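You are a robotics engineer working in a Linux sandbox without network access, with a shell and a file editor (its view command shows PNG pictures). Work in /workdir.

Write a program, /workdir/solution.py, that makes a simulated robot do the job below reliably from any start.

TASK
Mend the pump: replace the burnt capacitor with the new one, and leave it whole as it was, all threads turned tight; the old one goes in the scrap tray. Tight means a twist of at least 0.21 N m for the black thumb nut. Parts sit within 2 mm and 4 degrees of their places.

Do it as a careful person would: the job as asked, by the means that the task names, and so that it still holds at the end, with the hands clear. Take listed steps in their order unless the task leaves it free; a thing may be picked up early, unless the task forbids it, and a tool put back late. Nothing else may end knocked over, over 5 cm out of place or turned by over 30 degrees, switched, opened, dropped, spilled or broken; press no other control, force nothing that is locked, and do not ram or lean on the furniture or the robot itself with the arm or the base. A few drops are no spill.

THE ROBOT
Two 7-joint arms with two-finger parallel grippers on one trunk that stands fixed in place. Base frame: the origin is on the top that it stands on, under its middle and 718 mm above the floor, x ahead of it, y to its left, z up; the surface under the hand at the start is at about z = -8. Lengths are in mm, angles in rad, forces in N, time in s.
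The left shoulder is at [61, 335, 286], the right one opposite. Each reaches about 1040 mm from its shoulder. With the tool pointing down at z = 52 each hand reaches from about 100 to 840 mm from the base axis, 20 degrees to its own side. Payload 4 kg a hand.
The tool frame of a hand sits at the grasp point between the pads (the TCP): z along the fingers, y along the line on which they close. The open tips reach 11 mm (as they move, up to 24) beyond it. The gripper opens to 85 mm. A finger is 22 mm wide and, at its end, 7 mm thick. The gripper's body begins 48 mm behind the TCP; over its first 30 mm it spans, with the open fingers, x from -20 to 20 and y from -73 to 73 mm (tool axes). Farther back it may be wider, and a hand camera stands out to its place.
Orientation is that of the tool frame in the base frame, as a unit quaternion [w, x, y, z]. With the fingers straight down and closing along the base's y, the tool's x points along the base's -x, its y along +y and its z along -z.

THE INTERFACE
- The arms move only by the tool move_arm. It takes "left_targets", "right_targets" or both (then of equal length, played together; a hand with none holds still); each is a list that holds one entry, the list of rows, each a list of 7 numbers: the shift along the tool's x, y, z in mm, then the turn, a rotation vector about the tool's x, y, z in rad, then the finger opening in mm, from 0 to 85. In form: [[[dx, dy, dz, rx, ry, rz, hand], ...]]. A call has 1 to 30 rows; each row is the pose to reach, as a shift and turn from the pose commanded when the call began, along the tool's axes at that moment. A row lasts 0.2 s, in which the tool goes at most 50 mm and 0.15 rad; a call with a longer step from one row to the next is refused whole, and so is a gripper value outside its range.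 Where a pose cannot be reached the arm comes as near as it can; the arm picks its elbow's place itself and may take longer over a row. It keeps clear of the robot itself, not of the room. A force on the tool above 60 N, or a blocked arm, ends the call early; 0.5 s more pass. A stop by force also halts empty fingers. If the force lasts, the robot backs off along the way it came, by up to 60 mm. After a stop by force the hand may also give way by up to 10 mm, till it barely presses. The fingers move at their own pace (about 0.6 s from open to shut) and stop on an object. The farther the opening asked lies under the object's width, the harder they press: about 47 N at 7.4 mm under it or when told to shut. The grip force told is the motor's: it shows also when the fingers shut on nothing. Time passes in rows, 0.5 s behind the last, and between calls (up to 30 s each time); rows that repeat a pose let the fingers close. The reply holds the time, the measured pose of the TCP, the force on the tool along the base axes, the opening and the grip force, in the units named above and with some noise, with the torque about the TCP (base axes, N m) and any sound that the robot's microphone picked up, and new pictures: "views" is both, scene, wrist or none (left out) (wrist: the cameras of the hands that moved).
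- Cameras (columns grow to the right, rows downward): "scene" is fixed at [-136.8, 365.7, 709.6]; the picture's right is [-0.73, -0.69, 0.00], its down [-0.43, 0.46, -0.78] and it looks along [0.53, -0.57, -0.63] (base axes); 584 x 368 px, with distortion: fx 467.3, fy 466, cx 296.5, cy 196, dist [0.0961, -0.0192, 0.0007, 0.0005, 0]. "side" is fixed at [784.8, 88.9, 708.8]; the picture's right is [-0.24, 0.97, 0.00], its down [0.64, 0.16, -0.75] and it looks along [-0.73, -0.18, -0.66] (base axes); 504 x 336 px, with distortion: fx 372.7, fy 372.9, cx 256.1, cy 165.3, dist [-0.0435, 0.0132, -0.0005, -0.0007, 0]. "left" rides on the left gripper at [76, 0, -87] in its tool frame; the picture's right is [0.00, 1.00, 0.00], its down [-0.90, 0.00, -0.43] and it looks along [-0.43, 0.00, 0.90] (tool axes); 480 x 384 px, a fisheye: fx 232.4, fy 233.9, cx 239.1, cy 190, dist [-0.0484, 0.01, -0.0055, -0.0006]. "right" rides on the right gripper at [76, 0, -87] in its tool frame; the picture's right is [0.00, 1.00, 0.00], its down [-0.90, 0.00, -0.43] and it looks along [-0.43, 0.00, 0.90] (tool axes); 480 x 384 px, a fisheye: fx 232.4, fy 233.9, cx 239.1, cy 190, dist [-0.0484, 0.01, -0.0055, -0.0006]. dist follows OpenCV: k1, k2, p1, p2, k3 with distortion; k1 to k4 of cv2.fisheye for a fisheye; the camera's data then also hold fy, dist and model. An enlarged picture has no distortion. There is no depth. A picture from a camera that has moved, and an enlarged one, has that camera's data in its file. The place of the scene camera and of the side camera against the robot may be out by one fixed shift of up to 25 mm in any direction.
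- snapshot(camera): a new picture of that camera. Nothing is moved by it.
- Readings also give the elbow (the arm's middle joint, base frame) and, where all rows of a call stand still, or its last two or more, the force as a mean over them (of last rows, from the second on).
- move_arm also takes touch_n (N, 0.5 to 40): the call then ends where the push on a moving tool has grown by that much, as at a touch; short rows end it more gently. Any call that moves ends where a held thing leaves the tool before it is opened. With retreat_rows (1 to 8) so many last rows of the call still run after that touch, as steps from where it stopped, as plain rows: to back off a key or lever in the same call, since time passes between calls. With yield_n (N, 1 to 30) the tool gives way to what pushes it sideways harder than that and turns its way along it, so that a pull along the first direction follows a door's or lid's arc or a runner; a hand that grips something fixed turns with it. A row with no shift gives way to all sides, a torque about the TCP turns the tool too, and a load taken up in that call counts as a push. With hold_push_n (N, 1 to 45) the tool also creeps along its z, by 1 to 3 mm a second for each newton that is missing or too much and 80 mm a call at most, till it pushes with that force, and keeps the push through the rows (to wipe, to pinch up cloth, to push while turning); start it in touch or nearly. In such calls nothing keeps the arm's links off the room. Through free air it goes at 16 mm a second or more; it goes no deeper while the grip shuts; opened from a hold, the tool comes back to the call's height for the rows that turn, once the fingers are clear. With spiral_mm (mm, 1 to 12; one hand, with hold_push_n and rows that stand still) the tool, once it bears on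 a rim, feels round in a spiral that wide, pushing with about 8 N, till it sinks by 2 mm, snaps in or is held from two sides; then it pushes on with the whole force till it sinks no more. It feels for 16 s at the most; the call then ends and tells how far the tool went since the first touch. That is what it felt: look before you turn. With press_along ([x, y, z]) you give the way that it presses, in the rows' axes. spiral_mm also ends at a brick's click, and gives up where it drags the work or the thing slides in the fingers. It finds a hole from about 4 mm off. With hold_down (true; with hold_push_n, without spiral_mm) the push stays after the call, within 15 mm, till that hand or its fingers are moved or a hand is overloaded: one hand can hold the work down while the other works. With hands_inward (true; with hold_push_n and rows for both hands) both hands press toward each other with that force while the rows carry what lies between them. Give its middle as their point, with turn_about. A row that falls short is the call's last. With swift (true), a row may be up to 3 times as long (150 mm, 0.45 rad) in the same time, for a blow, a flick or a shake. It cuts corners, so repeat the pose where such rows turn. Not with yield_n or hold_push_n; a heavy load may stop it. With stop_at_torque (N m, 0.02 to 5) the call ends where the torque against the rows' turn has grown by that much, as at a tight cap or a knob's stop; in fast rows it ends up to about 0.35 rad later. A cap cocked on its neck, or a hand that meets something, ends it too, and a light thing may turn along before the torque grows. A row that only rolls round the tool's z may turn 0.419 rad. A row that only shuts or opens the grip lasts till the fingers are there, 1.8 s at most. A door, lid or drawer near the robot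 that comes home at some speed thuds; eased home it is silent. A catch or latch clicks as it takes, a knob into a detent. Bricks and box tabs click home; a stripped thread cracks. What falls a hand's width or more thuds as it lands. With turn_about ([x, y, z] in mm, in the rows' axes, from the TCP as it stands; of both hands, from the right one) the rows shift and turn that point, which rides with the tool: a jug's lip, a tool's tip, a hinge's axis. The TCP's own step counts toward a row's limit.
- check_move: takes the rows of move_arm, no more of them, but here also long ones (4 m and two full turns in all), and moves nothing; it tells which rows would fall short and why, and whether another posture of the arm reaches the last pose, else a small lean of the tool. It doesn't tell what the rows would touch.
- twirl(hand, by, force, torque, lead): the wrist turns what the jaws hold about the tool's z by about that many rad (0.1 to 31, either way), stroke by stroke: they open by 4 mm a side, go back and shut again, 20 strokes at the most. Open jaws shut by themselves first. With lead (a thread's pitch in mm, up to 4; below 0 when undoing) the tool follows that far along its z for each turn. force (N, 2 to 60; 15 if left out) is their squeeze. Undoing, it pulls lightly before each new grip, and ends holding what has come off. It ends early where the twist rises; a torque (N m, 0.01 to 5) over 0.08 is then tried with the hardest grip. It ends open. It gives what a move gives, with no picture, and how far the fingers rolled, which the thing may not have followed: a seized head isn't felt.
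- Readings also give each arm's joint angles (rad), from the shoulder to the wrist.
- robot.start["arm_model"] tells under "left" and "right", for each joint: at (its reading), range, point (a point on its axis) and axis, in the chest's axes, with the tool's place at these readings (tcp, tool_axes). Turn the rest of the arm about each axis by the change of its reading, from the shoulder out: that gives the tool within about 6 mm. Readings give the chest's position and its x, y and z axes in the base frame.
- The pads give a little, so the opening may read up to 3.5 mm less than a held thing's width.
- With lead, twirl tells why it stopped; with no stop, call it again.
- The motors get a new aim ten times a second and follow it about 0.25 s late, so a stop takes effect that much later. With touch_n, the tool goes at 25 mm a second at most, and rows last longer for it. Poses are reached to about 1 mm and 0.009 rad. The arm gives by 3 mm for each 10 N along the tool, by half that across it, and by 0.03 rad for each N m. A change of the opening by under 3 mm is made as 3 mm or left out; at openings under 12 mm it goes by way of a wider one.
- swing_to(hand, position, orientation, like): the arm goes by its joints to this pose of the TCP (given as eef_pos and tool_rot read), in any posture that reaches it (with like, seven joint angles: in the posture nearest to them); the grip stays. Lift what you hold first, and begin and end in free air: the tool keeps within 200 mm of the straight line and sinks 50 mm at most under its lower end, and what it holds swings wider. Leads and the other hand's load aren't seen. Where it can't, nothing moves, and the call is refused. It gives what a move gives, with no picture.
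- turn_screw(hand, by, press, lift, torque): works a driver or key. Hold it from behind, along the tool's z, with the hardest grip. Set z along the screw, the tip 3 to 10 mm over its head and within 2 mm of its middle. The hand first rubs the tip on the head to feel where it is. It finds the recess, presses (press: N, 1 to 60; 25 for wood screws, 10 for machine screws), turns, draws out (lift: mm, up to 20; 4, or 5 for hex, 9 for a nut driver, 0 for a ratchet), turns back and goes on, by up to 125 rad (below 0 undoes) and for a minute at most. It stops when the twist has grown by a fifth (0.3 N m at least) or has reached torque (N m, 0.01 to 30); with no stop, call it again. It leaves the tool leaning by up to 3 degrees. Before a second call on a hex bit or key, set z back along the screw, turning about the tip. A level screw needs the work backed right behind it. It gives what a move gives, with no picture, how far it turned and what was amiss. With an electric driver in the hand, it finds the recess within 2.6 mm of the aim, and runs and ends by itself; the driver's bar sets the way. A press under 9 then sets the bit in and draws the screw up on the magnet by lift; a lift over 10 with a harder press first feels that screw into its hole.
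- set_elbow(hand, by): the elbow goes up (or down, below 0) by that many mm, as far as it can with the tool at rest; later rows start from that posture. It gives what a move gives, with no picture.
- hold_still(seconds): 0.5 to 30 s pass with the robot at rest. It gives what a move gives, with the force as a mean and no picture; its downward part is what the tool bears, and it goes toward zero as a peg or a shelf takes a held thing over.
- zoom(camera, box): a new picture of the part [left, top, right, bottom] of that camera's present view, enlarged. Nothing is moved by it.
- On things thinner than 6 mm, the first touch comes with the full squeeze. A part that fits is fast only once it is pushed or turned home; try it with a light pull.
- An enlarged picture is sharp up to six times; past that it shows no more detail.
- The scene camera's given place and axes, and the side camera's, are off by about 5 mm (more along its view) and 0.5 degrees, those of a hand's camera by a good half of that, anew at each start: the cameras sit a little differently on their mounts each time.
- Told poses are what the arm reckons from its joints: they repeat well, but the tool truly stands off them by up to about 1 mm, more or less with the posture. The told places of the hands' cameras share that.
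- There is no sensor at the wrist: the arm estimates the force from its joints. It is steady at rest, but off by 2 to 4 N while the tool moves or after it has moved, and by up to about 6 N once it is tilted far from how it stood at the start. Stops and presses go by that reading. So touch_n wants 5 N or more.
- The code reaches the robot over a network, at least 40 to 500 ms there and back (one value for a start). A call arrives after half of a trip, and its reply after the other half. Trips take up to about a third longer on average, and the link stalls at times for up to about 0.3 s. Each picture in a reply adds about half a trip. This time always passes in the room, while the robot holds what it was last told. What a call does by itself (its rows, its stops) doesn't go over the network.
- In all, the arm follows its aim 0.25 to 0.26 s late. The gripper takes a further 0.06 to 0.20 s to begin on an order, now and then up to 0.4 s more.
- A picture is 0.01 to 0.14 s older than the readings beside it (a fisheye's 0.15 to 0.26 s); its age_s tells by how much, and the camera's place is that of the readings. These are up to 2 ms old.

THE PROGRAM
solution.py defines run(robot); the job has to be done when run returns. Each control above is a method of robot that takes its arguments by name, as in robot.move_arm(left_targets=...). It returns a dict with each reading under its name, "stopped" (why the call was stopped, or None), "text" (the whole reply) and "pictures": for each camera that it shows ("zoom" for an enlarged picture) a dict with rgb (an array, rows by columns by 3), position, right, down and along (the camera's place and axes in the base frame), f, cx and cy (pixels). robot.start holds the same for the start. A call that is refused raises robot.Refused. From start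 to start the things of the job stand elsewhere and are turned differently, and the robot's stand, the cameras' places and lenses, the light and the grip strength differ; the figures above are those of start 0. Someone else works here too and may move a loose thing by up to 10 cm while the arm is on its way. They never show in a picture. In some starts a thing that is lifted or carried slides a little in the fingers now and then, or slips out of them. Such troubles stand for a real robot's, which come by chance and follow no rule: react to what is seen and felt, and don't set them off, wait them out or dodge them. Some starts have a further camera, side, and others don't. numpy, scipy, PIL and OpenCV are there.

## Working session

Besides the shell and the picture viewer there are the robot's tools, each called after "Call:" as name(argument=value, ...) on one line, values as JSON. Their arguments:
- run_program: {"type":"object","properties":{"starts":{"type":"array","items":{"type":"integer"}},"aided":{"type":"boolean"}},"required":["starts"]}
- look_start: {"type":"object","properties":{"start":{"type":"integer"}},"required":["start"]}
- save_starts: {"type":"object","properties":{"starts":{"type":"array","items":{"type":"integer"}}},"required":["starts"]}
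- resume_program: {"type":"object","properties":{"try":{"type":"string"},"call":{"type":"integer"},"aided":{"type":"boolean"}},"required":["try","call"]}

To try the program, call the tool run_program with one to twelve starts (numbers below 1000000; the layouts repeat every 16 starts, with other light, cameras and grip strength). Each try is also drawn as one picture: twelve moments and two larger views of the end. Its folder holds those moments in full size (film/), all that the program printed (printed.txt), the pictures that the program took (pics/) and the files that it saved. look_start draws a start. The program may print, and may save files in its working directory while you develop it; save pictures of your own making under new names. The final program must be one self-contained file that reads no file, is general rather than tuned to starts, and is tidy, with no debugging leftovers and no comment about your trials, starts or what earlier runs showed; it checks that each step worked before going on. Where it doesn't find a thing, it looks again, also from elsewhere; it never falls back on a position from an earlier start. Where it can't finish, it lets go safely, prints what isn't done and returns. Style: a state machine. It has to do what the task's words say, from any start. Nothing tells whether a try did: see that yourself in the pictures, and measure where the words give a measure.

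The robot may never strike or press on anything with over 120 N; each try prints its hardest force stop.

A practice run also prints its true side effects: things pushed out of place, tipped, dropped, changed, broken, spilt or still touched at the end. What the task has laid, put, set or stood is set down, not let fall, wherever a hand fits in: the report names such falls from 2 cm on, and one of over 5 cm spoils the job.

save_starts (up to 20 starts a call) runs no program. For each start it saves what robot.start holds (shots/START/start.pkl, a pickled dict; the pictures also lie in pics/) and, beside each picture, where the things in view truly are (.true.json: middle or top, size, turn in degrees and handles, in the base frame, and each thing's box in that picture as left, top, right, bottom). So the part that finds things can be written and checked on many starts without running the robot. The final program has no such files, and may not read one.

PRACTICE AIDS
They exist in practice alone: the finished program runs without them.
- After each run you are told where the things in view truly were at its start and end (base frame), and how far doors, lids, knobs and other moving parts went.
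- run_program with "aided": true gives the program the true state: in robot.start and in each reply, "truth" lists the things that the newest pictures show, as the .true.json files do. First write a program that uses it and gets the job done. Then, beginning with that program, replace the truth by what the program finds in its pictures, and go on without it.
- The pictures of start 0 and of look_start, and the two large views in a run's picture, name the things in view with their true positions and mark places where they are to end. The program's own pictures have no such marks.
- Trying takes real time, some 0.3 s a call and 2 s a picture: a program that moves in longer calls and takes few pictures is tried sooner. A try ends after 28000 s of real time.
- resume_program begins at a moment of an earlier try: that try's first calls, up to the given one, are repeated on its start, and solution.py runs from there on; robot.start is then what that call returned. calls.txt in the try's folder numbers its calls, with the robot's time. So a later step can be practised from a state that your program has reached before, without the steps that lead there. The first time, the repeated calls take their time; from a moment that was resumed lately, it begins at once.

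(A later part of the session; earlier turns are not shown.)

View /workdir/view/a.png

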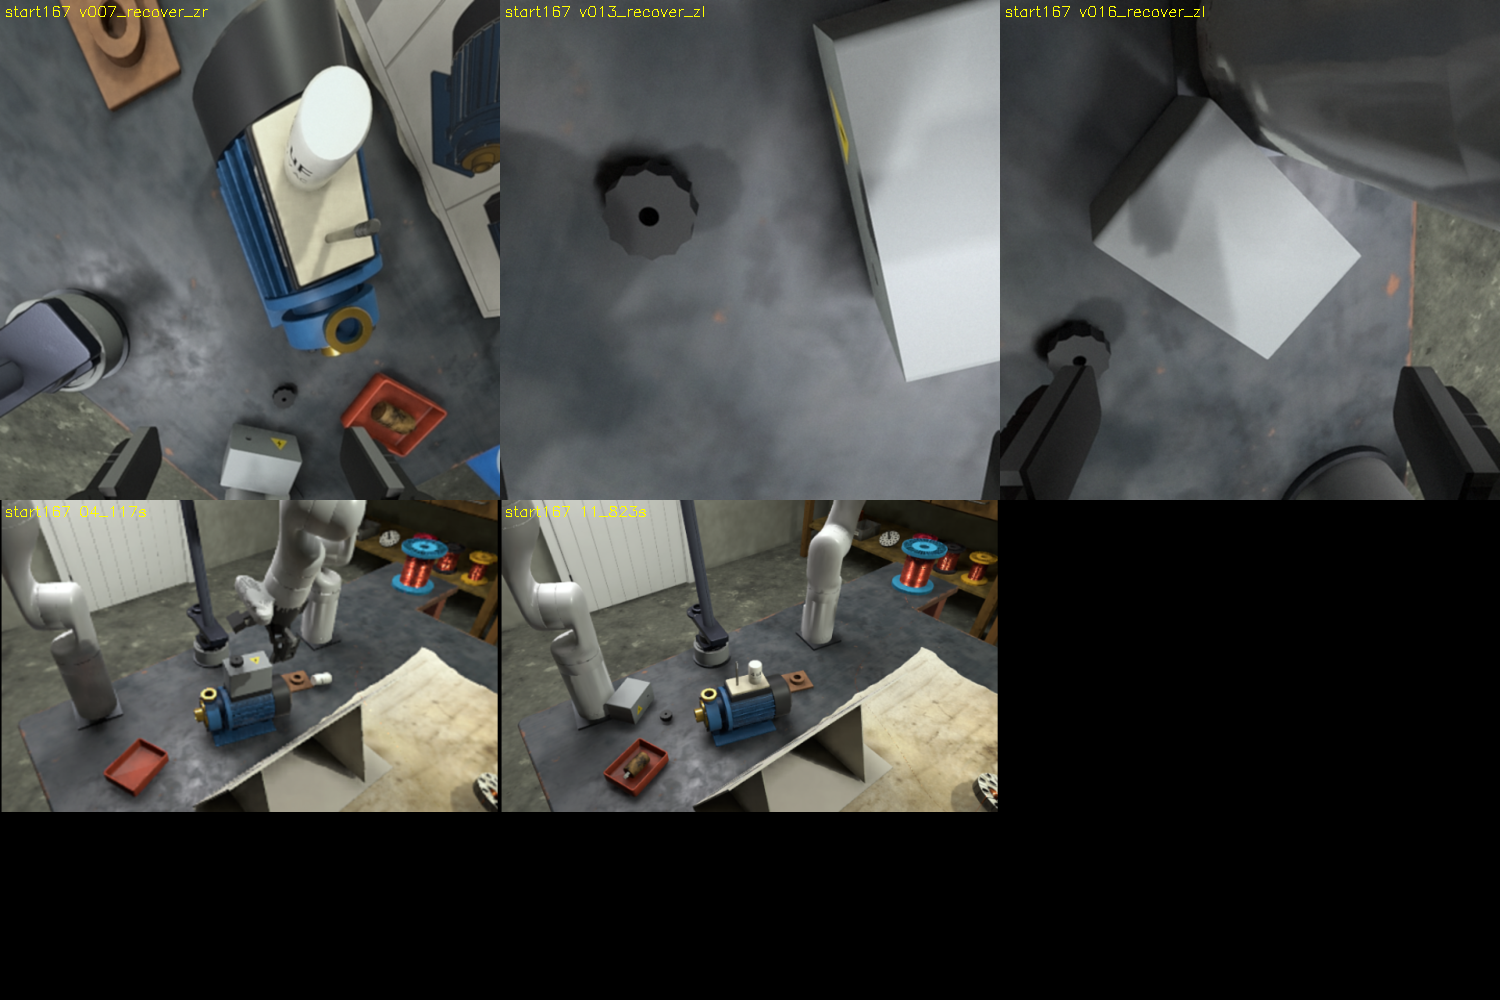

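```bash
cd /workdir && python3 mk.py go.py runs/047_start167 275_recover; cat src/20_arm.py src/30_motion.py | sed -n 1,470p
```

```text
# ---------------------------------------------------------------- the robot's own shape

MAST = [rod((0, 0, -20), (0, 0, -4), 54), rod((0, 0, -20), (0, 0, 85), 48), Solid(shift(-15, 0, 92), 88, 34, 16),
        rod((0, 0, 90), (-270, 0, 1100), 22)]


def finger_reach(opening):
    """How far the finger tips stand out beyond the TCP."""
    return 24.0 - 13.0 * (opening / 85.0) ** 2.4


def hand_balls(openings):
    """The hand, at one opening or at several at once, as balls (x, y, z, radius) in the tool frame."""
    balls = []
    for side in (-1, 1):
        for opening in np.unique(np.round(openings)):
            y, tip = opening / 2, finger_reach(opening)
            balls += [(x, side * (y + 3.5), tip - z, 4.5) for x in (-7, 0, 7) for z in (4.5, 12, 20)]
            balls += [(x, side * (y + 7), tip - 31, 8) for x in (-5, 5)]
            balls += [(x, side * (y + 15), tip - 46, 13) for x in (-5, 5)]
            balls += [(0, side * (31 + 0.55 * y), -58, 19)]
        balls += [(0, side * 44, -78, 20), (0, side * 20, -68, 21), (62, side * 26, -158, 24)]
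    balls += [(0, 0, z, 44) for z in (-112, -150)] + [(0, 0, z, 47) for z in (-195, -240, -300)]
    balls += [(84, 0, -102, 25), (60, 0, -158, 27), (-56, 0, -100, 24)]
    return np.array(balls, float)


class Chain:
    """Forward and inverse kinematics of one arm, for many postures at a time."""

    def __init__(self, model, chest):
        self.at, self.range = np.array(model["at"]), np.array(model["range"])
        self.point, self.axis = apply(chest, model["point"]), unit(model["axis"]) @ chest[:3, :3].T
        tool = np.array(model["tool_axes"])
        self.tool = chest @ frame(model["tcp"], tool[2], tool[0])
        self.sense = np.sign(self.axis[6] @ self.tool[:3, 2])
        self.cross = np.cross(np.eye(3), self.axis[:, None, :])
        self.shoulder = np.r_[self.point[0, :2], self.point[1, 2]]

    def forward(self, q):
        """The tool poses, and each joint's point and axis."""
        d = (np.atleast_2d(q) - self.at)[..., None, None]
        steps = np.eye(3) + np.sin(d) * self.cross + (1 - np.cos(d)) * (self.cross @ self.cross)
        T = np.tile(np.eye(4), (len(d), 1, 1))
        points, axes = np.zeros((2, len(d), 7, 3))
        for i in range(7):
            points[:, i] = T[:, :3, :3] @ self.point[i] + T[:, :3, 3]
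            axes[:, i] = T[:, :3, :3] @ self.axis[i]
            T[:, :3, :3] = T[:, :3, :3] @ steps[:, i]
            T[:, :3, 3] = points[:, i] - T[:, :3, :3] @ self.point[i]
        return T @ self.tool, points, axes

    def solve(self, targets, seed=None):
        """Elbow-up postures for the tool poses, and the room (rad) left to the nearest joint's end."""
        targets = np.array(targets).reshape(-1, 4, 4)
        q = self.first_guess(targets) if seed is None else np.zeros((len(targets), 7)) + seed
        free = [0, 1, 3, 4, 5, 6]
        for _ in range(14):
            T, points, axes = self.forward(q)
            miss = np.c_[(targets[:, :3, 3] - T[:, :3, 3]) / 300,
                         turn_vector(targets[:, :3, :3] @ T[:, :3, :3].transpose(0, 2, 1))]
            J = np.concatenate([np.cross(axes, T[:, None, :3, 3] - points) / 300, axes], -1)[:, free]
            dq = np.linalg.solve(J @ J.transpose(0, 2, 1) + 1e-4 * np.eye(6), J @ miss[..., None])[..., 0]
            q[:, free] += dq / np.maximum(1, np.abs(dq).max(1, keepdims=True) / 0.6)
            if np.abs(miss).max() < 1e-4:
                break
        if seed is None:
            q = wrap(q)
        room = np.minimum(q - self.range[:, 0], self.range[:, 1] - q)
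        room[:, 3] = np.minimum(room[:, 3] * 2, q[:, 3] - 0.25)
        room[:, 5] = np.minimum(room[:, 5], q[:, 5] - 0.1)
        return q, np.where(np.abs(miss).max(1) < 2e-3, room.min(1), -1.0)

    def first_guess(self, targets):
        links = np.linalg.norm([self.point[3] - self.point[1], self.point[5] - self.point[3]], axis=1)
        wrist = targets[:, :3, 3] - np.linalg.norm(self.tool[:3, 3] - self.point[5]) * targets[:, :3, 2] - self.shoulder
        reach = np.linalg.norm(wrist, axis=1)
        q = np.zeros((len(targets), 7))
        q[:, 0] = np.arctan2(wrist[:, 1], wrist[:, 0]) * self.axis[0, 2]
        q[:, 3] = np.arccos(np.clip((reach ** 2 - links @ links) / (2 * links.prod()), -0.95, 0.99))
        q[:, 1] = np.arccos(wrist[:, 2] / reach) - np.arctan2(links[1] * np.sin(q[:, 3]),
                                                              links[0] + links[1] * np.cos(q[:, 3]))
        for joint, moved, wanted in ((4, 5, None), (5, 6, targets[:, :3, 2]), (6, None, targets[:, :3, 0])):
            T, points, axes = self.forward(q)
            about = axes[:, joint]
            if joint == 4:
                now, wanted = axes[:, 5], np.cross(T[:, :3, 2], targets[:, :3, 2])
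            else:
                now = T[:, :3, 2 if joint == 5 else 0]
            q[:, joint] = np.arctan2((np.cross(now, wanted) * about).sum(1), (now * wanted).sum(1))
        return q

    def balls(self, q, opening, load=()):
        """The hand, what it holds and the arm as balls in the base frame, and how many belong to the hand."""
        T, p, _ = self.forward(q)
        own = np.vstack([hand_balls(opening), np.reshape(load, (-1, 4))])
        hand = own[:, :3] @ T[:, :3, :3].transpose(0, 2, 1) + T[:, None, :3, 3]
        links = [(5, 3, t, 47) for t in np.linspace(0, 1, 6)] + [(3, 1, t, 50) for t in np.linspace(0, 1, 8)]
        arm = np.stack([p[:, a] + (p[:, b] - p[:, a]) * t for a, b, t, _ in links], 1)
        column = np.tile(self.shoulder - np.outer(np.arange(1, 6) * 55.0, Z), (len(T), 1, 1))
        return (np.concatenate([hand, arm, column], 1),
                np.r_[own[:, 3], [link[3] for link in links], [52] * 5], len(own))



# ---------------------------------------------------------------- moving

class Rig:
    """The robot with its latest readings, its two arms and what is known to stand in their way."""

    def __init__(self, robot):
        self.robot, self.readings = robot, dict(robot.start)
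        self.table = 0.0
        self.solids, self.heard = {}, []
        self.whim, self.dice = 0.0, np.random.default_rng(0)      # after a failure, choices vary and margins shrink
        chest = pose(robot.start["chest position"], np.array(robot.start["chest axes"]).T)
        self.arms = [Arm(self, name, Chain(robot.start["arm_model"][name], chest)) for name in HANDS]
        self.arms[0].other, self.arms[1].other = self.arms[1], self.arms[0]
        self.footprints = [point[:2] for foot in (0 * X, *(arm.chain.shoulder for arm in self.arms))
                           for point in foot + ring(50, n=8)]

    def call(self, control, **arguments):
        try:
            reply = getattr(self.robot, control)(**arguments)
        except self.robot.Refused as refusal:
            raise Trouble(f"{control} was refused: {refusal}") from None
        self.readings.update(reply)
        self.heard += [text for text in reply["text"].splitlines() if text.startswith("heard")]
        return reply

    def has_heard(self, sound):
        return any(sound in text for text in self.heard)

    def trunk_distance(self, points):
        """From each point to the robot's mast or the nearer of the columns that bear its shoulders."""
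        return np.min([solid.distance(points) for solid in MAST]
                      + [np.linalg.norm((points - arm.chain.shoulder)[:, :2], axis=1) - 70 for arm in self.arms], axis=0)

    def distance(self, points, ignore=()):
        """From each point to the nearest thing on the table."""
        return np.min([np.full(np.shape(points)[:-1], 1e3)]
                      + [solid.distance(points) for name, solids in self.solids.items() if name not in ignore
                         for solid in solids], axis=0)

    def inland(self, points):
        """How far the points lie within the ring of things that are known to stand on the table."""
        hull = cv2.convexHull(np.float32(self.footprints))
        return np.array([cv2.pointPolygonTest(hull, (float(p[0]), float(p[1])), True) for p in points])

    def brink(self, points):
        """The cost of handling things at these points, from where they might roll off the table."""
        return np.interp(self.inland(points), (-400, 50, 130), (140, 5, 0))


class Arm:
    def __init__(self, rig, name, chain):
        self.rig, self.name, self.chain, self.other = rig, name, chain, None
        self.side = 1 if name == "left" else -1
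        self.opening = min(85.0, self.width)
        self.holds, self.grasp, self.held_width, self.load = None, None, 0.0, ()
        self.aim, self.berth = self.pose, np.array([380, 560 * self.side, 420])
        self.resting = chain.solve(downward(self.berth, 0))[0][0]
        self.eye = Eye(self, rig.readings["pictures"][name])

    def reading(self, what):
        return np.array(self.rig.readings[f"{self.name}_{what}"], float)

    @property
    def pose(self):
        return pose(self.reading("eef_pos"), Rotation.from_quat(np.roll(self.reading("tool_rot"), -1)).as_matrix())

    @property
    def joints(self):
        return self.reading("joint angles")

    @property
    def width(self):
        return float(self.reading("grip_width"))

    @property
    def squeezes(self):
        return self.reading("finger_force") > 5 and self.width > 8

    @property
    def posture(self):
        """The elbow-up posture for the present pose."""
        q, room = self.chain.solve(self.pose)
        q[0, 6] = self.joints[6] + wrap(q[0, 6] - self.joints[6])
        return q[0] if room[0] > -1 else self.joints

    @property
    def wound(self):
        """Left to itself, the elbow swings out and down as the hand moves and rolls."""
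        return np.abs(self.joints - self.posture).max() > 0.6

    @contextlib.contextmanager
    def supposed_at(self, T, opening):
        """For planning ahead: meanwhile the arm counts as standing there."""
        readings = self.rig.readings
        self.rig.readings = {**readings, f"{self.name}_joint angles": self.chain.solve(T)[0][0],
                             f"{self.name}_eef_pos": T[:3, 3], f"{self.name}_tool_rot": quaternion(T),
                             f"{self.name}_grip_width": opening}
        try:
            yield
        finally:
            self.rig.readings = readings

    def balls(self, resting=False):
        centres, radii, _ = self.chain.balls(self.resting if resting else self.joints, self.width, self.load)
        return centres[0], radii

    def gaps(self, q, opening, ignore=(), other=True):
        """For each posture, the least distance to the table and its things, and that to the rest of the robot.

        The robot's own parts count a little nearer than they are. With other=False the other arm is taken
        to be at rest."""
        centres, radii, n = self.chain.balls(q, opening, self.load)
        hand, links, link_radii = centres[:, :n], centres[:, :n + 14], radii[:n + 14]
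        sway, margins = np.r_[np.zeros(n), np.linspace(0, 60, 6)], np.r_[np.full(n, 5), np.full(14, 12)]
        above = hand[..., 2] - radii[:n] - self.rig.table
        things = [self.rig.distance(centres[:, :n + 6], ignore) - radii[:n + 6] - sway,
                  np.where((above > -1) & (radii[:n] < 16), 1e3, above) if "table" in ignore else above]
        robot = [ball_gaps(links, link_radii, *self.other.balls(not other)) - 10,
                 ball_gaps(hand, radii[:n], centres[:, n + 9:], radii[n + 9:]) - 12]
        robot += [solid.distance(links) - link_radii - margins for solid in MAST]
        return np.hstack(things).min(1), np.hstack(robot).min(1)

    def clearance(self, *arguments):
        return np.minimum(*self.gaps(*arguments))

    def rate(self, poses, opening, ignore=(), back=60.0, other=False):
        """How good each tool pose is, by the joints' room and the clearance there and that far back; -inf if unfit."""
        poses = np.reshape(poses, (-1, 4, 4))
        q, room = self.chain.solve(poses)
        rating, fit = np.full(len(poses), -np.inf), np.flatnonzero(room > 0.03)
        if len(fit):
            q_back, room_back = self.chain.solve(poses[fit] @ shift(z=-back), q[fit])
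            room = np.minimum(room[fit], room_back)
            free = np.minimum(*(self.clearance(p, opening, ignore, other) for p in (q[fit], q_back)))
            free += min(4.0, 0.4 * self.rig.whim)
            rating[fit] = np.where((room > 0.03) & (free > 0), 0, -np.inf) + 10 * np.log(np.clip(room / 0.5, 0.01, 1))
            rating[fit] += 8 * np.log(np.clip((free + 2) / 27, 0.01, 1)) - 0.5 * np.abs(q[fit, 6] - self.joints[6])
            rating[fit] -= 6 * np.clip(np.abs(q[fit, 0]) - 1.2, 0, None)
        return rating

    def ranked(self, poses, opening, costs=0.0, ignore=(), back=60.0, other=False):
        """The fit ones of the tool poses, the best first."""
        rating = self.rate(poses, opening, ignore, back, other) - costs
        rating += self.rig.whim * self.rig.dice.random(len(rating))
        if not np.any(rating > -np.inf):
            raise Barred(f"the {self.name} hand finds no room there")
        return np.reshape(poses, (-1, 4, 4))[[i for i in np.argsort(-rating) if rating[i] > -np.inf]]

    def act(self, control, **arguments):
        """One of the robot's own manoeuvres."""
        reply = self.rig.call(control, hand=self.name, **arguments)
        self.aim = self.pose
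        if control == "twirl":
            self.opening = min(85.0, self.width)
        return reply

    def play(self, poses, opening=None, **options):
        """Runs through the poses, and tells why the robot stopped, if it did."""
        if opening is not None:
            self.opening = float(np.clip(opening, 0, 85))
        for first in range(0, len(poses), 30):
            part = poses[first:first + 30]
            moves = [inverse(self.aim) @ T for T in part]
            rows = [[*map(float, D[:3, 3]), *map(float, turn_vector(D[:3, :3])), self.opening] for D in moves]
            reply = self.rig.call("move_arm", **{f"{self.name}_targets": [rows]}, **options)
            stop = reply["stopped"] or ("out of reach" if "out of reach" in reply["text"] else None)
            adrift = gap(self.pose, part[-1])[0] > 3 + np.linalg.norm(self.reading("wrist_force"))
            self.aim = self.pose if stop or adrift or "hold_push_n" in options else part[-1]
            if self.holds and self.width < self.held_width - 3:
                raise Trouble(f"the {self.holds} slipped out of the {self.name} hand")
            if stop:
                return stop
        return None

    def go(self, T, opening=None, step=40.0, within=None):
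        """Straight to the pose; with within (mm), corrected until it reads that near."""
        stop = self.play(line(self.aim, T, step), opening)
        for _ in range(2 if within else 0):
            distance, angle = gap(self.pose, T)
            if stop or distance + 30 * angle < within + 0.1:
                break
            stop = self.play([self.aim @ inverse(self.pose) @ T] * 2)
        if stop:
            raise Trouble(f"the {self.name} arm stopped short: {stop}")

    def advance(self, distance, step=40.0):
        self.go(self.aim @ shift(z=distance), step=step)

    def rise(self, distance, step=40.0):
        self.go(shift(z=distance) @ self.aim, step=step)

    def grip(self, opening):
        self.play([self.aim], opening)

    def feel(self, T, step=1.2, force=7.0):
        """Slowly toward the pose; tells whether the tool met something on the way."""
        stop = self.play(line(self.aim, T @ inverse(self.pose) @ self.aim, step), touch_n=force)
        if stop and "as was asked" not in stop:
            raise Trouble(f"the {self.name} arm stopped short: {stop}")
        return bool(stop)

    def meets(self, T, force=10.0):
        """Feels its way to the pose more briskly. The force reading jumps at times, so a touch has to come twice."""
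        return self.feel(T, 5, force) and self.feel(T, 5, force)

    def tug(self):
        """Tells by a light pull whether the load sits fast."""
        before, height = self.aim, self.pose[2, 3]
        self.go(shift(z=4.5) @ before, step=1.0)
        fast = self.pose[2, 3] < height + 1
        self.go(before, step=2)
        return fast

    def peck(self, T, start, end):
        """Feels down from one height over the tool pose to the other, and tells where the tool then stands."""
        self.go(shift(z=start) @ T, step=15, within=0.4)
        self.feel(shift(z=end) @ T, 1.0, 12)
        return self.pose[:3, 3]

    def seat(self, T, rim, sunk, doubt):
        """Pecks round the tool pose T, at which the load is home, until the load sinks to that height over it.

        Where it misses, it stands at the height of the rim; doubt is how far off T may be to the side.
        Where it sinks part of the way, the search begins anew."""
        grid = np.mgrid[-4:4.1:0.25, -4:4.1:0.25].transpose(1, 2, 0)
        chance, height = np.exp(-(grid ** 2).sum(-1) / (2 * doubt ** 2)), rim
        for _ in range(10):
            spot, before = shift(*grid.reshape(-1, 2)[ndimage.gaussian_filter(chance, 2.4).argmax()]) @ T, height
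            *miss, height = self.peck(spot, before + 3, sunk - 10) - T[:3, 3]
            if height < sunk:
                return
            if height < before - 4:
                chance = np.exp(-((grid - miss) ** 2).sum(-1) / (2 * doubt ** 2))
            chance *= 1 - 0.8 * np.exp(-(np.linalg.norm(grid - miss, axis=-1) / 0.9) ** 4)
            self.rise(height + 5 - self.aim[2, 3] + T[2, 3])
            if height > rim + 5:
                break
        raise Trouble(f"the {self.holds} does not go in")

    def press(self, height, force, sound):
        """Pushes straight down with up to that force, until the sound comes or the tool is at that height.

        The arm gives to the side as well, so the aim is put right as the force grows."""
        start = self.pose
        for _ in range(16):
            missing, sunk = force - self.reading("wrist_force")[2], start[2, 3] - self.pose[2, 3]
            if missing < 2 or self.pose[2, 3] < height or self.rig.has_heard(sound):
                break
            deeper = shift(z=-sunk - min(5.0, 0.45 * missing)) @ start
            if self.play(line(self.aim, deeper @ inverse(self.pose) @ self.aim, 1.5)):
                break
        self.go(self.pose, step=5)

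    def wring(self, twist):
        """Rolls the hand on in small steps, by 0.5 to 0.9 rad, until it meets that twist; gives the twist at the end.

        Single readings are far off, so what counts is their mean over the last 0.5 rad."""
        twists = []
        while len(twists) < 25 or (len(twists) < 45 and np.mean(twists[-25:]) < twist):
            self.go(self.aim @ spin(0.02 * Z))
            twists.append(-self.reading("moment") @ self.aim[:3, 2])
        return np.mean(twists[-25:])

    def lift_elbow(self, ignore=()):
        wanted, T = self.posture, self.aim
        if not self.wound or abs(wanted[6]) > 3.0:
            return
        things, robot = self.gaps(np.linspace(self.joints, wanted, 12), self.width, ignore)
        if things.min() > min(15, things[0] - 3) and robot.min() > min(0, robot[0] - 10):
            with contextlib.suppress(Trouble):
                self.act("swing_to", position=T[:3, 3].tolist(), orientation=quaternion(T), like=wanted.tolist())
                self.aim = T

    def waypoints(self, here, goal):
        """The two postures, those above and behind them, and some high over the middle of the table; for a load
        also some along the straight way, at the height of either end."""
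        seeds = np.linspace(here, goal, 7)
        between = self.chain.forward(seeds)[0]
        ends = between[[0, -1]]
        near = [shift(z=max(25, height + self.rig.table - T[2, 3])) @ T for height in (150, 220, 300, 380) for T in ends]
        wanted = list(zip([*near, *ends @ shift(z=-90)], itertools.cycle((here, goal))))
        for place, T, seed in list(zip(np.linspace(*ends[:, :2, 3], 7), between, seeds))[1:-1] if self.holds else ():
            wanted += [(pose((*place, height), T[:3, :3]), seed) for height in ends[:, 2, 3]]
        q, room = self.chain.solve(*zip(*wanted))
        hubs = self.chain.solve([downward((x, y * self.side, 420), 0) for x in (190, 330, 450) for y in (-150, 100, 400)])[0]
        hubs[:, 6] = (here[6] + goal[6]) / 2
        stops = np.vstack([q[room > -0.5], hubs])
        return np.vstack([here, goal, stops[np.all((stops > self.chain.range[:, 0]) & (stops < self.chain.range[:, 1]), 1)]])

    def route(self, goal, opening, ignore=()):
        """Postures from here to the goal posture that keep clear of everything, or None.

        A load is carried low and away from the table's edges."""
        stops = self.waypoints(self.posture, goal)
        ends, end_gaps = self.chain.forward(stops[:2])[0], self.clearance(stops[:2], opening, ignore)

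        @functools.cache
        def leg(a, b):
            path = np.linspace(stops[a], stops[b], 2 + int(np.abs(stops[b] - stops[a]).max() / 0.02))[1:]
            places = self.chain.forward(path)[0][:, :3, 3]
            wanted = np.minimum(20, np.min([g - 3 + 0.12 * np.linalg.norm(places - T[:3, 3], axis=1)
                                            for g, T in zip(end_gaps, ends)], axis=0))
            return path if np.all(self.clearance(path, opening, ignore) >= wanted) else None

        lengths = np.linalg.norm(stops[:, None] - stops, axis=-1) + 0.05
        if self.holds:
            marks = self.chain.forward(np.linspace(stops[:, None], stops, 5).reshape(-1, 7))[0][:, :3, 3]
            perils = np.maximum(marks[:, 2] - self.rig.table - 40, 20) * (self.rig.brink(marks) + 15)
            lengths *= perils.reshape(5, len(stops), -1).mean(0)
        while True:
            following, order = dijkstra(lengths, indices=1, return_predecessors=True)[1], [0]
            if following[0] < 0:
                return None
            while order[-1] != 1:
                order.append(following[order[-1]])
            blocked = next((pair for pair in zip(order, order[1:]) if leg(*pair) is None), None)
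            if blocked is None:
                return np.vstack([leg(*pair) for pair in zip(order, order[1:])])
            lengths[blocked] = lengths[blocked[::-1]] = np.inf

    def way(self, goals, opening, ignore=()):
        """The first of the goal poses that has a free way, and the postures along it."""
        goals, barred = np.reshape(goals, (-1, 4, 4)), []
        for T, goal, room in zip(goals, *self.chain.solve(goals)):
            novel = len(barred) < 12 and all(np.abs(goal - q)[:6].max() > 0.1 * len(barred) for q in barred)
            if room > 0 and novel and self.gaps(goal, opening)[1] > -8:
                path = self.route(goal, opening, ignore)
                if path is not None:
                    return T, path
                barred.append(goal)
        raise Barred(f"the {self.name} arm has no free way")

    def travel(self, goals, opening=None, within=None, ignore=()):
        """Round the obstacles, with the elbow up, to the first of the goal poses that has a free way; gives it."""
        T, path = self.way(goals, (self.width, opening or self.width), ignore)
        poses, along = [self.aim], list(self.chain.forward(path)[0][:-1]) + [T]
        for now, ahead in zip(along, along[1:]):
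            distance, angle = gap(poses[-1], ahead)
            if distance > (22 if self.holds else 44) or angle > 0.135:
                poses.append(now)
        self.lift_elbow(ignore)
        for leg in np.array_split(poses[1:] + [T], 1 + len(poses) // 14):
            stop = self.play(leg, opening)
            if stop:
                raise Trouble(f"the {self.name} arm stopped on its way: {stop}")
            self.lift_elbow(ignore)
        if within:
            self.go(T, within=within)
        return T


def ball_gaps(centres, radii, others, other_radii):
    """For each ball of each posture, the gap to the nearest of the other balls."""
    square = ((centres ** 2).sum(-1)[..., None] + (others ** 2).sum(-1)[..., None, :]
              - 2 * centres @ np.swapaxes(others, -1, -2))
    return (np.sqrt(np.maximum(square, 0)) - other_radii).min(-1) - radii
```

Call:
resume_program(try="047_start167", call=275, aided=true)

```text
start 167: the program ran to its end; ended at 1638 s after 348 calls; force stops 0; side effects: none; picture: runs/049_start167/film.png
truly, at the start (base frame, mm): blue water pump middle [267.0, -32.0, 90.0], turned -98.0 degrees; grey terminal cover middle [269.0, -19.0, 145.0], turned -98.0 degrees; new capacitor middle [245.0, 219.0, 11.0], turned 132.0 degrees; black thumb nut middle [266.0, -42.0, 185.0], turned -98.0 degrees; scrap tray top [286.0, -289.0, -2.0], turned -58.0 degrees; water pump leaflet middle [477.0, -10.0, 118.0], turned -80.0 degrees; work cloth middle [592.0, 232.0, -6.0], its own corners [[247.0, 576.0, -5.0], [435.0, -218.0, -6.0], [895.0, -75.0, -6.0], [760.0, 648.0, -5.0]], 100% lying open; scrap tray middle [286.0, -289.0, 7.0], turned -58.0 degrees; spares block middle [210.0, 161.0, 4.0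], turned -99.0 degrees; ball bearing middle [700.0, 326.0, 60.0], turned -80.0 degrees; red side cutters middle [676.0, 57.0, 2.0], turned 55.0 degrees
truly, at the end (base frame, mm): blue water pump middle [268.0, -32.0, 90.0], turned -98.0 degrees; grey terminal cover middle [269.0, -19.0, 145.0], turned -98.0 degrees; new capacitor middle [272.0, -2.0, 139.0], turned 83.0 degrees; black thumb nut middle [266.0, -43.0, 185.0], turned -121.0 degrees; burnt capacitor middle [289.0, -293.0, 13.0], turned -148.0 degrees; scrap tray top [286.0, -289.0, -2.0], turned -58.0 degrees
truly, parts that move: red side cutters handle turns from 0 (shut) to 38 (open) degrees: 0 at the start, 0 to 0 on the way, 0 at the end; orange side cutters handle turns from 0 (shut) to 38 (open) degrees: 0 at the start, 0 to 0 on the way, 0 at the end
park_cover#26: the cover slipped out of the left hand
park_cover#96: the cover slipped out of the left hand
turn_cover#108: the cover slipped out of the left hand
park_cover#141: something is in the way of the cover
take_cover#184: the cover is not where it was
END finish 1637.8 left
```

```bash
cd /workdir && cut -c1-300 runs/049_start167/log.txt | sed 's/ q=\[[^]]*\]//; s/move_arm//; s/the commanded pose.*//' | grep -v "^   place [^c]" | head -250 | grep -vE "n=[0-9]+  t=.*/0.[01] $" | cut -c1-210
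```

```text
== recover #1 t=773.1 main=left size=0.999 table=-4.6 cpu=1
  picture v003_recover_zl
  picture v011_recover_zr
    fit cover 1 found 0.43 moved [-7.74  3.18 -0.18] turned [ 0.14  0.06 -0.  ]
    fit cover 1 found 0.57 moved [ 2.6  -0.44  1.02] turned [-0.09  0.48  0.01]
    fit cover 1 found 0.24 moved [-13.99 -18.9   -0.08] turned [-0.19 -0.02  0.6 ]
    fit cover 1 found 0.40 moved [-10.18  -7.64  -0.03] turned [0.48 0.05 0.06]
    fit cover 1 found 0.38 moved [ -5.53 -16.05  -0.11] turned [ 0.08  0.75 -0.04]
    fit cover 1 found 0.30 moved [ 2.71 -2.87  0.08] turned [ 0.01 -0.1   0.11]
   place cover [181.34 -92.45  24.46] x [0.99 0.11 0.  ] z [ 0.11 -0.99  0.  ]
== take_cover #11 t=798.2 main=left size=0.999 table=-4.6 cpu=6
== turn_cover #11 t=798.2 main=left size=0.999 table=-4.6 cpu=6
  picture v020_turn_cover_zl
    fit cover 1 found 0.34 moved [-9.38  5.65 -0.17] turned [-0.05 -0.06  0.01]
    fit cover 1 found 0.33 moved [-12.97 -16.16  -0.18] turned [0.09 0.31 0.02]
    fit cover 1 found 0.27 moved [ 0.63  2.73 -0.02] turned [-0.04  0.01  0.15]
    fit cover 1 found 0.31 moved [-16.85  -4.55   0.08] turned [0.11 0.1  0.01]
    fit cover 1 found 0.40 moved [ 0.71 -0.62  0.59] turned [ 0.04 -0.05  0.01]
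    fit cover 1 found 0.21 moved [-16.19 -18.43  -0.17] turned [ 0.06 -0.06  0.62]
    fit cover 1 found 0.91 moved [-0.46 -2.47 -0.05] turned [ 6.86  0.07 -0.1 ]
  #22  left n=1  t=834.5 p=[153.5, -58.3, 95.5] F=[-2.3, -0.7, -2.6] M=[0.13, -0.41, 0.24] w=78.5/0.2 
  #23  left n=11 {'touch_n': 10.0} t=837.4 p=[154.7, -64.8, 45.0] F=[-1.7, -0.9, -1.0] M=[0.18, -0.13, 0.27] w=78.5/0.1 
  #24  left n=1  t=839.2 p=[154.5, -64.7, 45.3] F=[-3.1, 0.7, -1.2] M=[0.02, -0.29, 0.29] w=62.8/23.3 
  #25  left n=5  t=841.4 p=[154.2, -64.2, 94.9] F=[-2.3, 0.1, -1.7] M=[0.07, -0.33, 0.06] w=63.2/23.7 
   place cover [127.81 -38.13  23.99] x [-0.99 -0.11 -0.  ] z [-0.11  0.99 -0.12]
== park_cover #25 t=841.4 main=left size=0.999 table=-4.6 cpu=11
  #26  left n=6  t=845.0 p=[98.4, -122.6, 87.5] F=[-1.0, -0.2, -0.7] M=[-0.01, 0.04, 0.09] w=58.0/0.1 stopped in row 5 (left hand): the held thing left the tool; 
!! TROUBLE park_cover the cover slipped out of the left hand ['park_cover', 'park', 'lower', 'travel', 'play']
park_cover: the cover slipped out of the left hand
== recover #26 t=845.0 main=left size=0.999 table=-4.6 cpu=13
  picture v029_recover_zl
  picture v031_recover_zl
    fit cover 1 found 0.16 moved [18.56 -5.27  2.6 ] turned [ 1.57  3.43 -1.24]
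  picture v033_recover_zl
    fit cover 1 found 0.17 moved [7.96 7.42 3.65] turned [3.26 6.75 1.99]
  picture v035_recover_zl
    fit cover 1 found 0.46 moved [-18.02  -6.98  -0.19] turned [-0.02  0.12  0.05]
    fit cover 1 found 0.61 moved [0.72 0.59 0.45] turned [-0.02 -0.12  0.11]
    fit cover 1 found 0.27 moved [21.91  4.63  0.31] turned [ 0.02  0.09 -0.14]
    fit cover 1 found 0.41 moved [-10.78 -17.71  -0.3 ] turned [ 0.05  0.12 -0.03]
    fit cover 1 found 0.40 moved [-20.02  -1.9   -0.18] turned [-0.02 -0.01 -0.07]
    fit cover 1 found 0.32 moved [ 1.52 -0.25  0.11] turned [ 0.   -0.04  0.06]
   place cover [ 128.4  -171.51   23.89] x [ 0.81 -0.58  0.  ] z [-0.58 -0.81  0.  ]
== take_cover #35 t=861.5 main=left size=0.999 table=-4.6 cpu=20
== turn_cover #35 t=861.5 main=left size=0.999 table=-4.6 cpu=20
  picture v037_turn_cover_zl
    fit cover 1 found 0.53 moved [-10.32  11.55   0.53] turned [-0.05 -0.45 -0.02]
    fit cover 1 found 0.85 moved [-0.51  0.14  0.66] turned [-0.06  0.04  0.02]
    fit cover 1 found 0.24 moved [  0.11 -20.88   0.23] turned [-0.04  0.05 -0.01]
    fit cover 1 found 0.57 moved [-3.62 11.5   0.04] turned [ 0.08 -0.05  0.06]
    fit cover 1 found 0.41 moved [ 3.98 15.24 -0.1 ] turned [ 0.04 -0.06 -0.04]
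    fit cover 1 found 0.29 moved [-6.74  1.77 -0.18] turned [-0.02  0.    0.  ]
  #40  left n=10 {'touch_n': 10.0} t=875.8 p=[126.8, -132.1, 41.7] F=[-1.5, 0.2, -0.6] M=[0.07, -0.11, 0.21] w=78.0/0.1 
  #41  left n=1  t=877.1 p=[127.3, -132.0, 42.2] F=[0.1, 1.0, -1.7] M=[-0.08, 0.13, 0.12] w=62.8/26.7 
  #42  left n=5  t=878.8 p=[127.0, -131.8, 92.4] F=[-0.9, 1.7, -3.1] M=[-0.08, -0.14, 0.12] w=62.8/26.2 
   place cover [ 127.89 -171.37   24.1 ] x [ 0.81 -0.58  0.  ] z [-0.58 -0.81  0.  ]
== park_cover #42 t=878.8 main=left size=0.999 table=-4.6 cpu=24
  #43  left n=6  t=882.5 p=[85.6, -132.6, 86.3] F=[0.0, 0.4, -1.2] M=[0.09, 0.04, 0.33] w=62.8/25.7 
  #44  left n=8 {'touch_n': 10.0} t=884.8 p=[85.8, -131.9, 49.5] F=[-0.9, 0.2, -1.4] M=[0.09, 0.03, 0.13] w=62.8/26.6 
  #45  left n=15 {'touch_n': 7.0} t=887.6 p=[85.2, -133.1, 42.0] F=[-1.1, 0.7, -1.0] M=[-0.05, -0.15, 0.21] w=62.8/26.0 stopped in row 11 (left hand): the force on the tool changed by as much as was asked; 
  #46  left n=1  t=888.7 p=[85.9, -132.2, 42.1] F=[0.4, -0.8, -2.0] M=[0.15, 0.03, 0.19] w=75.2/0.2 
   place cover [ 108.74 -164.63   23.84] x [1.   0.01 0.  ] z [ 0.01 -1.   -0.  ]
== take_cover #47 t=889.9 main=left size=0.999 table=-4.6 cpu=25
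== turn_cover #47 t=889.9 main=left size=0.999 table=-4.6 cpu=25
  picture v049_turn_cover_zl
    fit cover 1 found 0.57 moved [-8.96  7.52 -0.07] turned [-0.1  -0.07  0.03]
    fit cover 1 found 0.41 moved [ -4.96 -15.03  -0.08] turned [ 0.01 -0.15  0.04]
    fit cover 1 found 0.29 moved [-6.18 -2.11  0.01] turned [-0.02 -0.01 -0.14]
    fit cover 1 found 0.38 moved [-14.71   3.83   1.12] turned [-0.19  0.41  0.01]
    fit cover 1 found 0.94 moved [0.24 0.17 0.35] turned [ 0.06 -0.13  0.01]
    fit cover 1 found 0.25 moved [ 12.95 -16.71   0.23] turned [ 0.04 -0.05  0.04]
  #55  left n=10 {'touch_n': 10.0} t=907.4 p=[85.9, -133.1, 41.0] F=[-0.5, -1.0, -0.2] M=[0.35, -0.04, 0.28] w=78.0/0.0 
  #56  left n=1  t=909.1 p=[85.3, -132.9, 41.3] F=[0.3, 1.1, -0.7] M=[0.02, 0.12, 0.23] w=62.8/22.7 
  #57  left n=5  t=911.0 p=[85.4, -133.3, 91.6] F=[0.1, 0.2, -1.3] M=[0.0, 0.09, 0.11] w=62.8/23.1 
   place cover [  61.5  -101.75   23.79] x [-1. -0.  0.] z [-0.  1. -0.]
== park_cover #57 t=911.0 main=left size=0.999 table=-4.6 cpu=30
  #58 swing_to left n=0  t=915.2 p=[85.3, -133.6, 91.5] F=[-1.6, -1.1, -0.9] M=[0.42, -0.28, 0.12] w=62.8/23.8 
  #59  left n=3  t=916.4 p=[115.9, -101.9, 86.7] F=[-1.5, -0.6, -3.4] M=[0.18, -0.21, 0.16] w=62.8/23.4 
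  #60  left n=8 {'touch_n': 10.0} t=918.7 p=[115.0, -102.0, 48.0] F=[-2.0, -0.4, -1.3] M=[0.11, -0.32, 0.39] w=62.8/22.9 
  #61  left n=15 {'touch_n': 7.0} t=921.4 p=[115.0, -103.3, 41.3] F=[-0.8, -0.6, -0.4] M=[0.21, -0.16, 0.16] w=62.8/22.9 stopped in row 10 (left hand): the force on the tool changed by as much as was asked; 
   place cover [ 91.58 -71.84  23.83] x [-1.    0.01 -0.  ] z [0.01 1.   0.  ]
== take_cover #63 t=923.6 main=left size=0.999 table=-4.6 cpu=31
== turn_cover #63 t=923.6 main=left size=0.999 table=-4.6 cpu=31
  picture v065_turn_cover_zl
    fit cover 1 found 0.47 moved [14.02  2.68 -0.28] turned [0.14 0.06 0.03]
    fit cover 1 found 0.89 moved [0.42 0.07 0.44] turned [-0.03  0.07  0.04]
    fit cover 1 found 0.25 moved [-12.27  17.03   0.13] turned [-0.01  0.07  0.13]
    fit cover 1 found 0.56 moved [9.44 6.78 0.03] turned [0.08 0.02 0.11]
    fit cover 1 found 0.38 moved [  5.43 -14.95  -0.11] turned [ 0.01 -0.01 -0.04]
    fit cover 1 found 0.29 moved [6.79 2.23 0.04] turned [ 0.01 -0.02  0.04]
  #68  left n=11 {'touch_n': 10.0} t=933.2 p=[115.3, -103.3, 42.0] F=[-1.7, 0.0, 0.8] M=[0.14, -0.24, 0.19] w=78.0/0.1 
  #69  left n=1  t=934.8 p=[115.1, -103.4, 41.8] F=[-1.6, -0.8, -0.2] M=[0.19, -0.25, 0.17] w=62.8/23.3 
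  #70  left n=5  t=936.5 p=[115.4, -103.1, 91.2] F=[0.2, 0.2, -2.1] M=[0.21, 0.2, 0.07] w=62.8/23.0 
   place cover [ 92.   -71.77  23.89] x [-1.    0.01  0.  ] z [0.01 1.   0.  ]
== park_cover #70 t=936.5 main=left size=0.999 table=-4.6 cpu=35
  #71  left n=13  t=941.4 p=[114.7, -101.8, 85.9] F=[-0.6, -0.6, 0.9] M=[0.26, -0.05, 0.19] w=62.8/23.6 
  #72  left n=8 {'touch_n': 10.0} t=943.7 p=[115.3, -102.3, 50.4] F=[-1.5, 0.0, -1.6] M=[0.1, 0.02, 0.32] w=62.8/22.8 
  #73  left n=16 {'touch_n': 7.0} t=946.5 p=[115.4, -102.6, 41.7] F=[-0.9, -0.4, -1.0] M=[0.14, -0.08, 0.22] w=62.8/23.1 stopped in row 11 (left hand): the force on the tool changed by as much as was asked; 
   place cover [146.89 -79.38  23.7 ] x [ 0.  1. -0.] z [ 1. -0. -0.]
== take_cover #75 t=948.7 main=left size=0.999 table=-4.6 cpu=37
== turn_cover #75 t=948.7 main=left size=0.999 table=-4.6 cpu=37
  picture v077_turn_cover_zl
    fit cover 1 found 0.58 moved [ 6.04 -8.8  -0.3 ] turned [-0.07  0.09 -0.1 ]
    fit cover 1 found 0.39 moved [-15.47  -4.72  -0.14] turned [ 0.03  0.03 -0.04]
    fit cover 1 found 0.30 moved [ 1.7  -5.97 -0.02] turned [0.04 0.   0.06]
    fit cover 1 found 0.33 moved [  1.98 -13.48  -0.79] turned [-0.08 -0.16 -0.05]
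    fit cover 1 found 0.76 moved [-0.64  0.04  0.9 ] turned [ 0.   -0.03  0.06]
    fit cover 1 found 0.24 moved [-17.41  -8.17  -0.1 ] turned [-0.01  0.05  0.09]
  #81  left n=11 {'touch_n': 10.0} t=961.2 p=[114.2, -102.8, 42.6] F=[-1.0, -0.7, -0.6] M=[-0.01, -0.01, 0.2] w=78.0/0.0 
  #82  left n=1  t=962.8 p=[114.3, -102.7, 42.8] F=[-1.5, 0.5, 0.2] M=[-0.18, -0.17, 0.19] w=62.8/24.0 
  #83  left n=5  t=964.5 p=[114.8, -103.3, 93.3] F=[-0.8, 1.1, -3.3] M=[-0.18, 0.05, 0.02] w=62.8/23.3 
   place cover [  83.22 -126.41   24.35] x [-0. -1.  0.] z [-1.  0. -0.]
== park_cover #83 t=964.5 main=left size=0.999 table=-4.6 cpu=40
  #84  left n=5  t=967.9 p=[84.6, -132.2, 86.8] F=[-1.2, 1.4, -1.4] M=[0.0, -0.27, 0.09] w=62.8/21.9 
  #85  left n=8 {'touch_n': 10.0} t=970.1 p=[84.3, -132.1, 49.6] F=[-1.8, -0.3, -2.0] M=[0.26, -0.1, 0.39] w=62.8/22.2 
  #86  left n=15 {'touch_n': 7.0} t=972.0 p=[84.5, -132.9, 48.1] F=[-2.6, 1.3, -1.7] M=[0.05, -0.19, 0.38] w=62.8/21.7 stopped in row 6 (left hand): the force on the tool changed by as much as was asked; 
   place cover [  69.47 -169.01   29.69] x [ 0.5  -0.87  0.  ] z [-0.87 -0.5   0.  ]
== take_cover #88 t=974.2 main=left size=0.999 table=-4.6 cpu=42
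== turn_cover #88 t=974.2 main=left size=0.999 table=-4.6 cpu=42
  picture v090_turn_cover_zl
    fit cover 1 found 0.41 moved [ 9.02 -4.72  0.36] turned [ 0.23 -0.06 -0.27]
    fit cover 1 found 0.24 moved [ -9.59 -15.8   -0.18] turned [0.06 0.79 0.05]
    fit cover 1 found 0.31 moved [ 3.78 -5.27 -0.29] turned [0.02 0.06 0.15]
    fit cover 1 found 0.46 moved [  7.71 -10.75  -0.17] turned [0.19 0.01 0.01]
    fit cover 1 found 0.89 moved [-1.47 -1.21  0.19] turned [-0.02  0.18  0.02]
    fit cover 1 found 0.25 moved [17.87 -0.7  -0.24] turned [0.01 0.06 0.21]
  #93  left n=11 {'touch_n': 10.0} t=983.6 p=[83.4, -134.5, 40.8] F=[-0.3, -0.2, -1.3] M=[0.24, 0.04, 0.29] w=77.5/0.0 
  #94  left n=1  t=985.3 p=[83.4, -134.7, 41.0] F=[-0.7, -0.5, 0.6] M=[0.26, -0.09, 0.27] w=62.8/22.9 
  #95  left n=5  t=987.0 p=[84.0, -134.5, 91.6] F=[0.6, -0.1, -1.9] M=[0.23, -0.06, 0.13] w=62.8/22.6 
   place cover [ 98.97 -97.91  23.64] x [-0.5   0.86  0.  ] z [0.86 0.5  0.  ]
== park_cover #95 t=987.0 main=left size=0.999 table=-4.6 cpu=45
  #96  left n=9  t=990.9 p=[115.2, -103.4, 86.0] F=[-2.8, 0.0, -0.9] M=[0.0, -0.56, 0.11] w=58.5/0.0 stopped in row 9 (left hand): the held thing left the tool; 
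!! TROUBLE park_cover the cover slipped out of the left hand ['park_cover', 'park', 'lower', 'travel', 'play']
park_cover: the cover slipped out of the left hand
== recover #96 t=990.9 main=left size=0.999 table=-4.6 cpu=47
  picture v099_recover_zl
  picture v101_recover_zl
    fit cover 1 found 0.44 moved [21.53 -1.34 -0.13] turned [-0.17  0.11 -0.04]
    fit cover 1 found 0.87 moved [ 1.84 -2.23  0.4 ] turned [ 0.2  -0.24  0.04]
    fit cover 1 found 0.25 moved [ 0.78 20.8  -0.05] turned [-0.03  0.04 -0.51]
    fit cover 1 found 0.42 moved [ 18.17 -12.65  -0.06] turned [-0.48 -0.16 -0.19]
    fit cover 1 found 0.41 moved [22.95  0.67 -0.06] turned [-0.15 -0.13  0.04]
    fit cover 1 found 0.30 moved [ 1.59 -2.96  0.05] turned [ 0.03  0.05 -0.32]
   place cover [ 116.36 -194.99   23.85] x [ 0.82 -0.57  0.  ] z [-0.57 -0.82 -0.  ]
== take_cover #101 t=996.9 main=left size=0.999 table=-4.6 cpu=51
== turn_cover #101 t=996.9 main=left size=0.999 table=-4.6 cpu=51
  #102  left n=1  t=1000.9 p=[114.8, -155.5, 134.1] F=[-1.3, -1.7, -0.8] M=[0.35, -0.28, 0.0] w=85.2/0.2 
  picture v103_turn_cover_zl
    fit cover 1 found 0.40 moved [15.05 10.69 -0.36] turned [ 0.04 -0.12  0.02]
    fit cover 1 found 0.28 moved [18.33  5.21 -0.36] turned [ 0.12 -0.28 -0.03]
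    fit cover 1 found 0.43 moved [ 5.05 -3.62 -0.1 ] turned [-0.08 -0.   -0.01]
    fit cover 1 found 0.53 moved [16.    4.35 -0.72] turned [-0.13  0.44  0.14]
    fit cover 1 found 0.90 moved [0.7  0.17 0.45] turned [-0.19  0.06  0.03]
    fit cover 1 found 0.25 moved [  2.62 -19.78  -0.11] turned [-0.09  0.13 -0.27]
  #104  left n=8  t=1007.0 p=[154.6, -182.7, 73.4] F=[-0.2, 0.7, -1.2] M=[0.14, 0.28, 0.29] w=78.5/0.2 
  #106  left n=10 {'touch_n': 10.0} t=1010.5 p=[125.8, -162.7, 38.0] F=[-1.3, 0.4, 0.5] M=[0.21, -0.04, 0.21] w=78.5/0.0 
  #107  left n=1  t=1011.8 p=[125.9, -162.4, 38.5] F=[-0.2, -0.1, 2.2] M=[0.22, -0.03, 0.17] w=62.8/29.9 
  #108  left n=5  t=1013.4 p=[125.8, -162.5, 88.3] F=[0.8, 3.0, -0.8] M=[0.14, 0.47, 0.3] w=58.0/0.1 stopped in row 5 (left hand): the held thing left the tool; 
!! TROUBLE turn_cover the cover slipped out of the left hand ['turn_cover', 'rise', 'go', 'play']
   place cover [ 113.75 -116.23   23.9 ] x [-0.83  0.56  0.  ] z [0.56 0.83 0.  ]
turn_cover: the cover slipped out of the left hand
== recover #108 t=1013.4 main=left size=0.999 table=-4.6 cpu=55
  picture v111_recover_zl
  picture v113_recover_zl
    fit cover 1 found 0.38 moved [ 9.41 -6.59  0.15] turned [-0.46 -0.   -0.02]
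    fit cover 1 found 0.82 moved [2.08 2.98 0.53] turned [ 0.12 -0.47  0.  ]
    fit cover 1 found 0.28 moved [23.26  6.81 -0.02] turned [ 0.09 -0.05 -0.55]
    fit cover 1 found 0.44 moved [14.59 -5.95 -0.18] turned [-0.55 -0.09 -0.01]
    fit cover 1 found 0.32 moved [21.92  7.12 -0.16] turned [ 0.1  -0.79 -0.01]
    fit cover 1 found 0.30 moved [7.48 0.09 0.19] turned [ 0.   -0.05 -0.42]
   place cover [ 113.5  -196.17   23.97] x [ 0.8  -0.61  0.  ] z [-0.61 -0.8  -0.  ]
== take_cover #113 t=1020.1 main=left size=0.999 table=-4.6 cpu=59
== turn_cover #113 t=1020.1 main=left size=0.999 table=-4.6 cpu=59
  picture v115_turn_cover_zl
    fit cover 1 found 0.54 moved [ 4.58 -9.49  0.23] turned [ 0.02  0.04 -0.25]
    fit cover 1 found 0.27 moved [16.46  6.92 -0.09] turned [-0.01  0.07 -0.02]
    fit cover 1 found 0.32 moved [ 6.98 -1.44 -0.33] turned [0.04 0.02 0.01]
    fit cover 1 found 0.49 moved [14.3  -4.28 -0.2 ] turned [ 0.02  0.02 -0.04]
    fit cover 1 found 0.85 moved [0.51 0.24 0.24] turned [-0.03 -0.    0.  ]
    fit cover 1 found 0.24 moved [ -2.45 -18.38  -0.03] turned [-0.06 -0.06 -0.27]
  #118  left n=11 {'touch_n': 10.0} t=1035.0 p=[124.0, -164.0, 38.4] F=[-0.2, -0.1, 0.3] M=[0.27, 0.24, 0.34] w=78.0/0.1 
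  #119  left n=1  t=1036.1 p=[124.0, -164.1, 38.7] F=[0.3, 0.7, 2.9] M=[0.03, 0.22, 0.44] w=62.8/27.0 
  #120  left n=5  t=1037.8 p=[124.3, -163.7, 88.4] F=[0.5, 1.2, -1.9] M=[0.24, 0.45, 0.24] w=62.8/22.7 
   place cover [ 114.64 -117.28   23.68] x [-0.8   0.61  0.  ] z [0.61 0.8  0.  ]
== park_cover #120 t=1037.8 main=left size=0.999 table=-4.6 cpu=63
  #121  left n=12  t=1046.1 p=[144.2, -162.5, 129.1] F=[-0.7, 1.7, -1.9] M=[0.02, 0.51, 0.36] w=62.8/22.4 
  #122 swing_to left n=0  t=1048.4 p=[144.2, -162.3, 129.2] F=[0.2, 0.5, -2.0] M=[0.19, 0.49, 0.09] w=62.8/22.8 
  #123  left n=12  t=1051.5 p=[256.1, -180.0, 276.3] F=[0.2, 0.4, -1.0] M=[0.09, 0.24, 0.1] w=62.8/22.2 
  #124  left n=12  t=1054.6 p=[306.6, -164.5, 370.2] F=[-0.4, -0.4, -0.3] M=[0.35, -0.02, 0.39] w=62.8/20.4 
  #125  left n=12  t=1057.7 p=[219.8, -174.9, 232.1] F=[0.3, -1.4, -2.2] M=[0.41, 0.19, 0.2] w=62.8/20.7 
  #126  left n=12  t=1060.7 p=[120.1, -145.3, 119.0] F=[2.2, 1.8, -0.9] M=[0.26, 0.46, 0.55] w=62.8/20.4 
  #127  left n=12  t=1063.8 p=[68.6, -110.4, 100.3] F=[1.1, 0.5, -2.3] M=[0.41, 0.64, 0.16] w=62.8/20.5 
```

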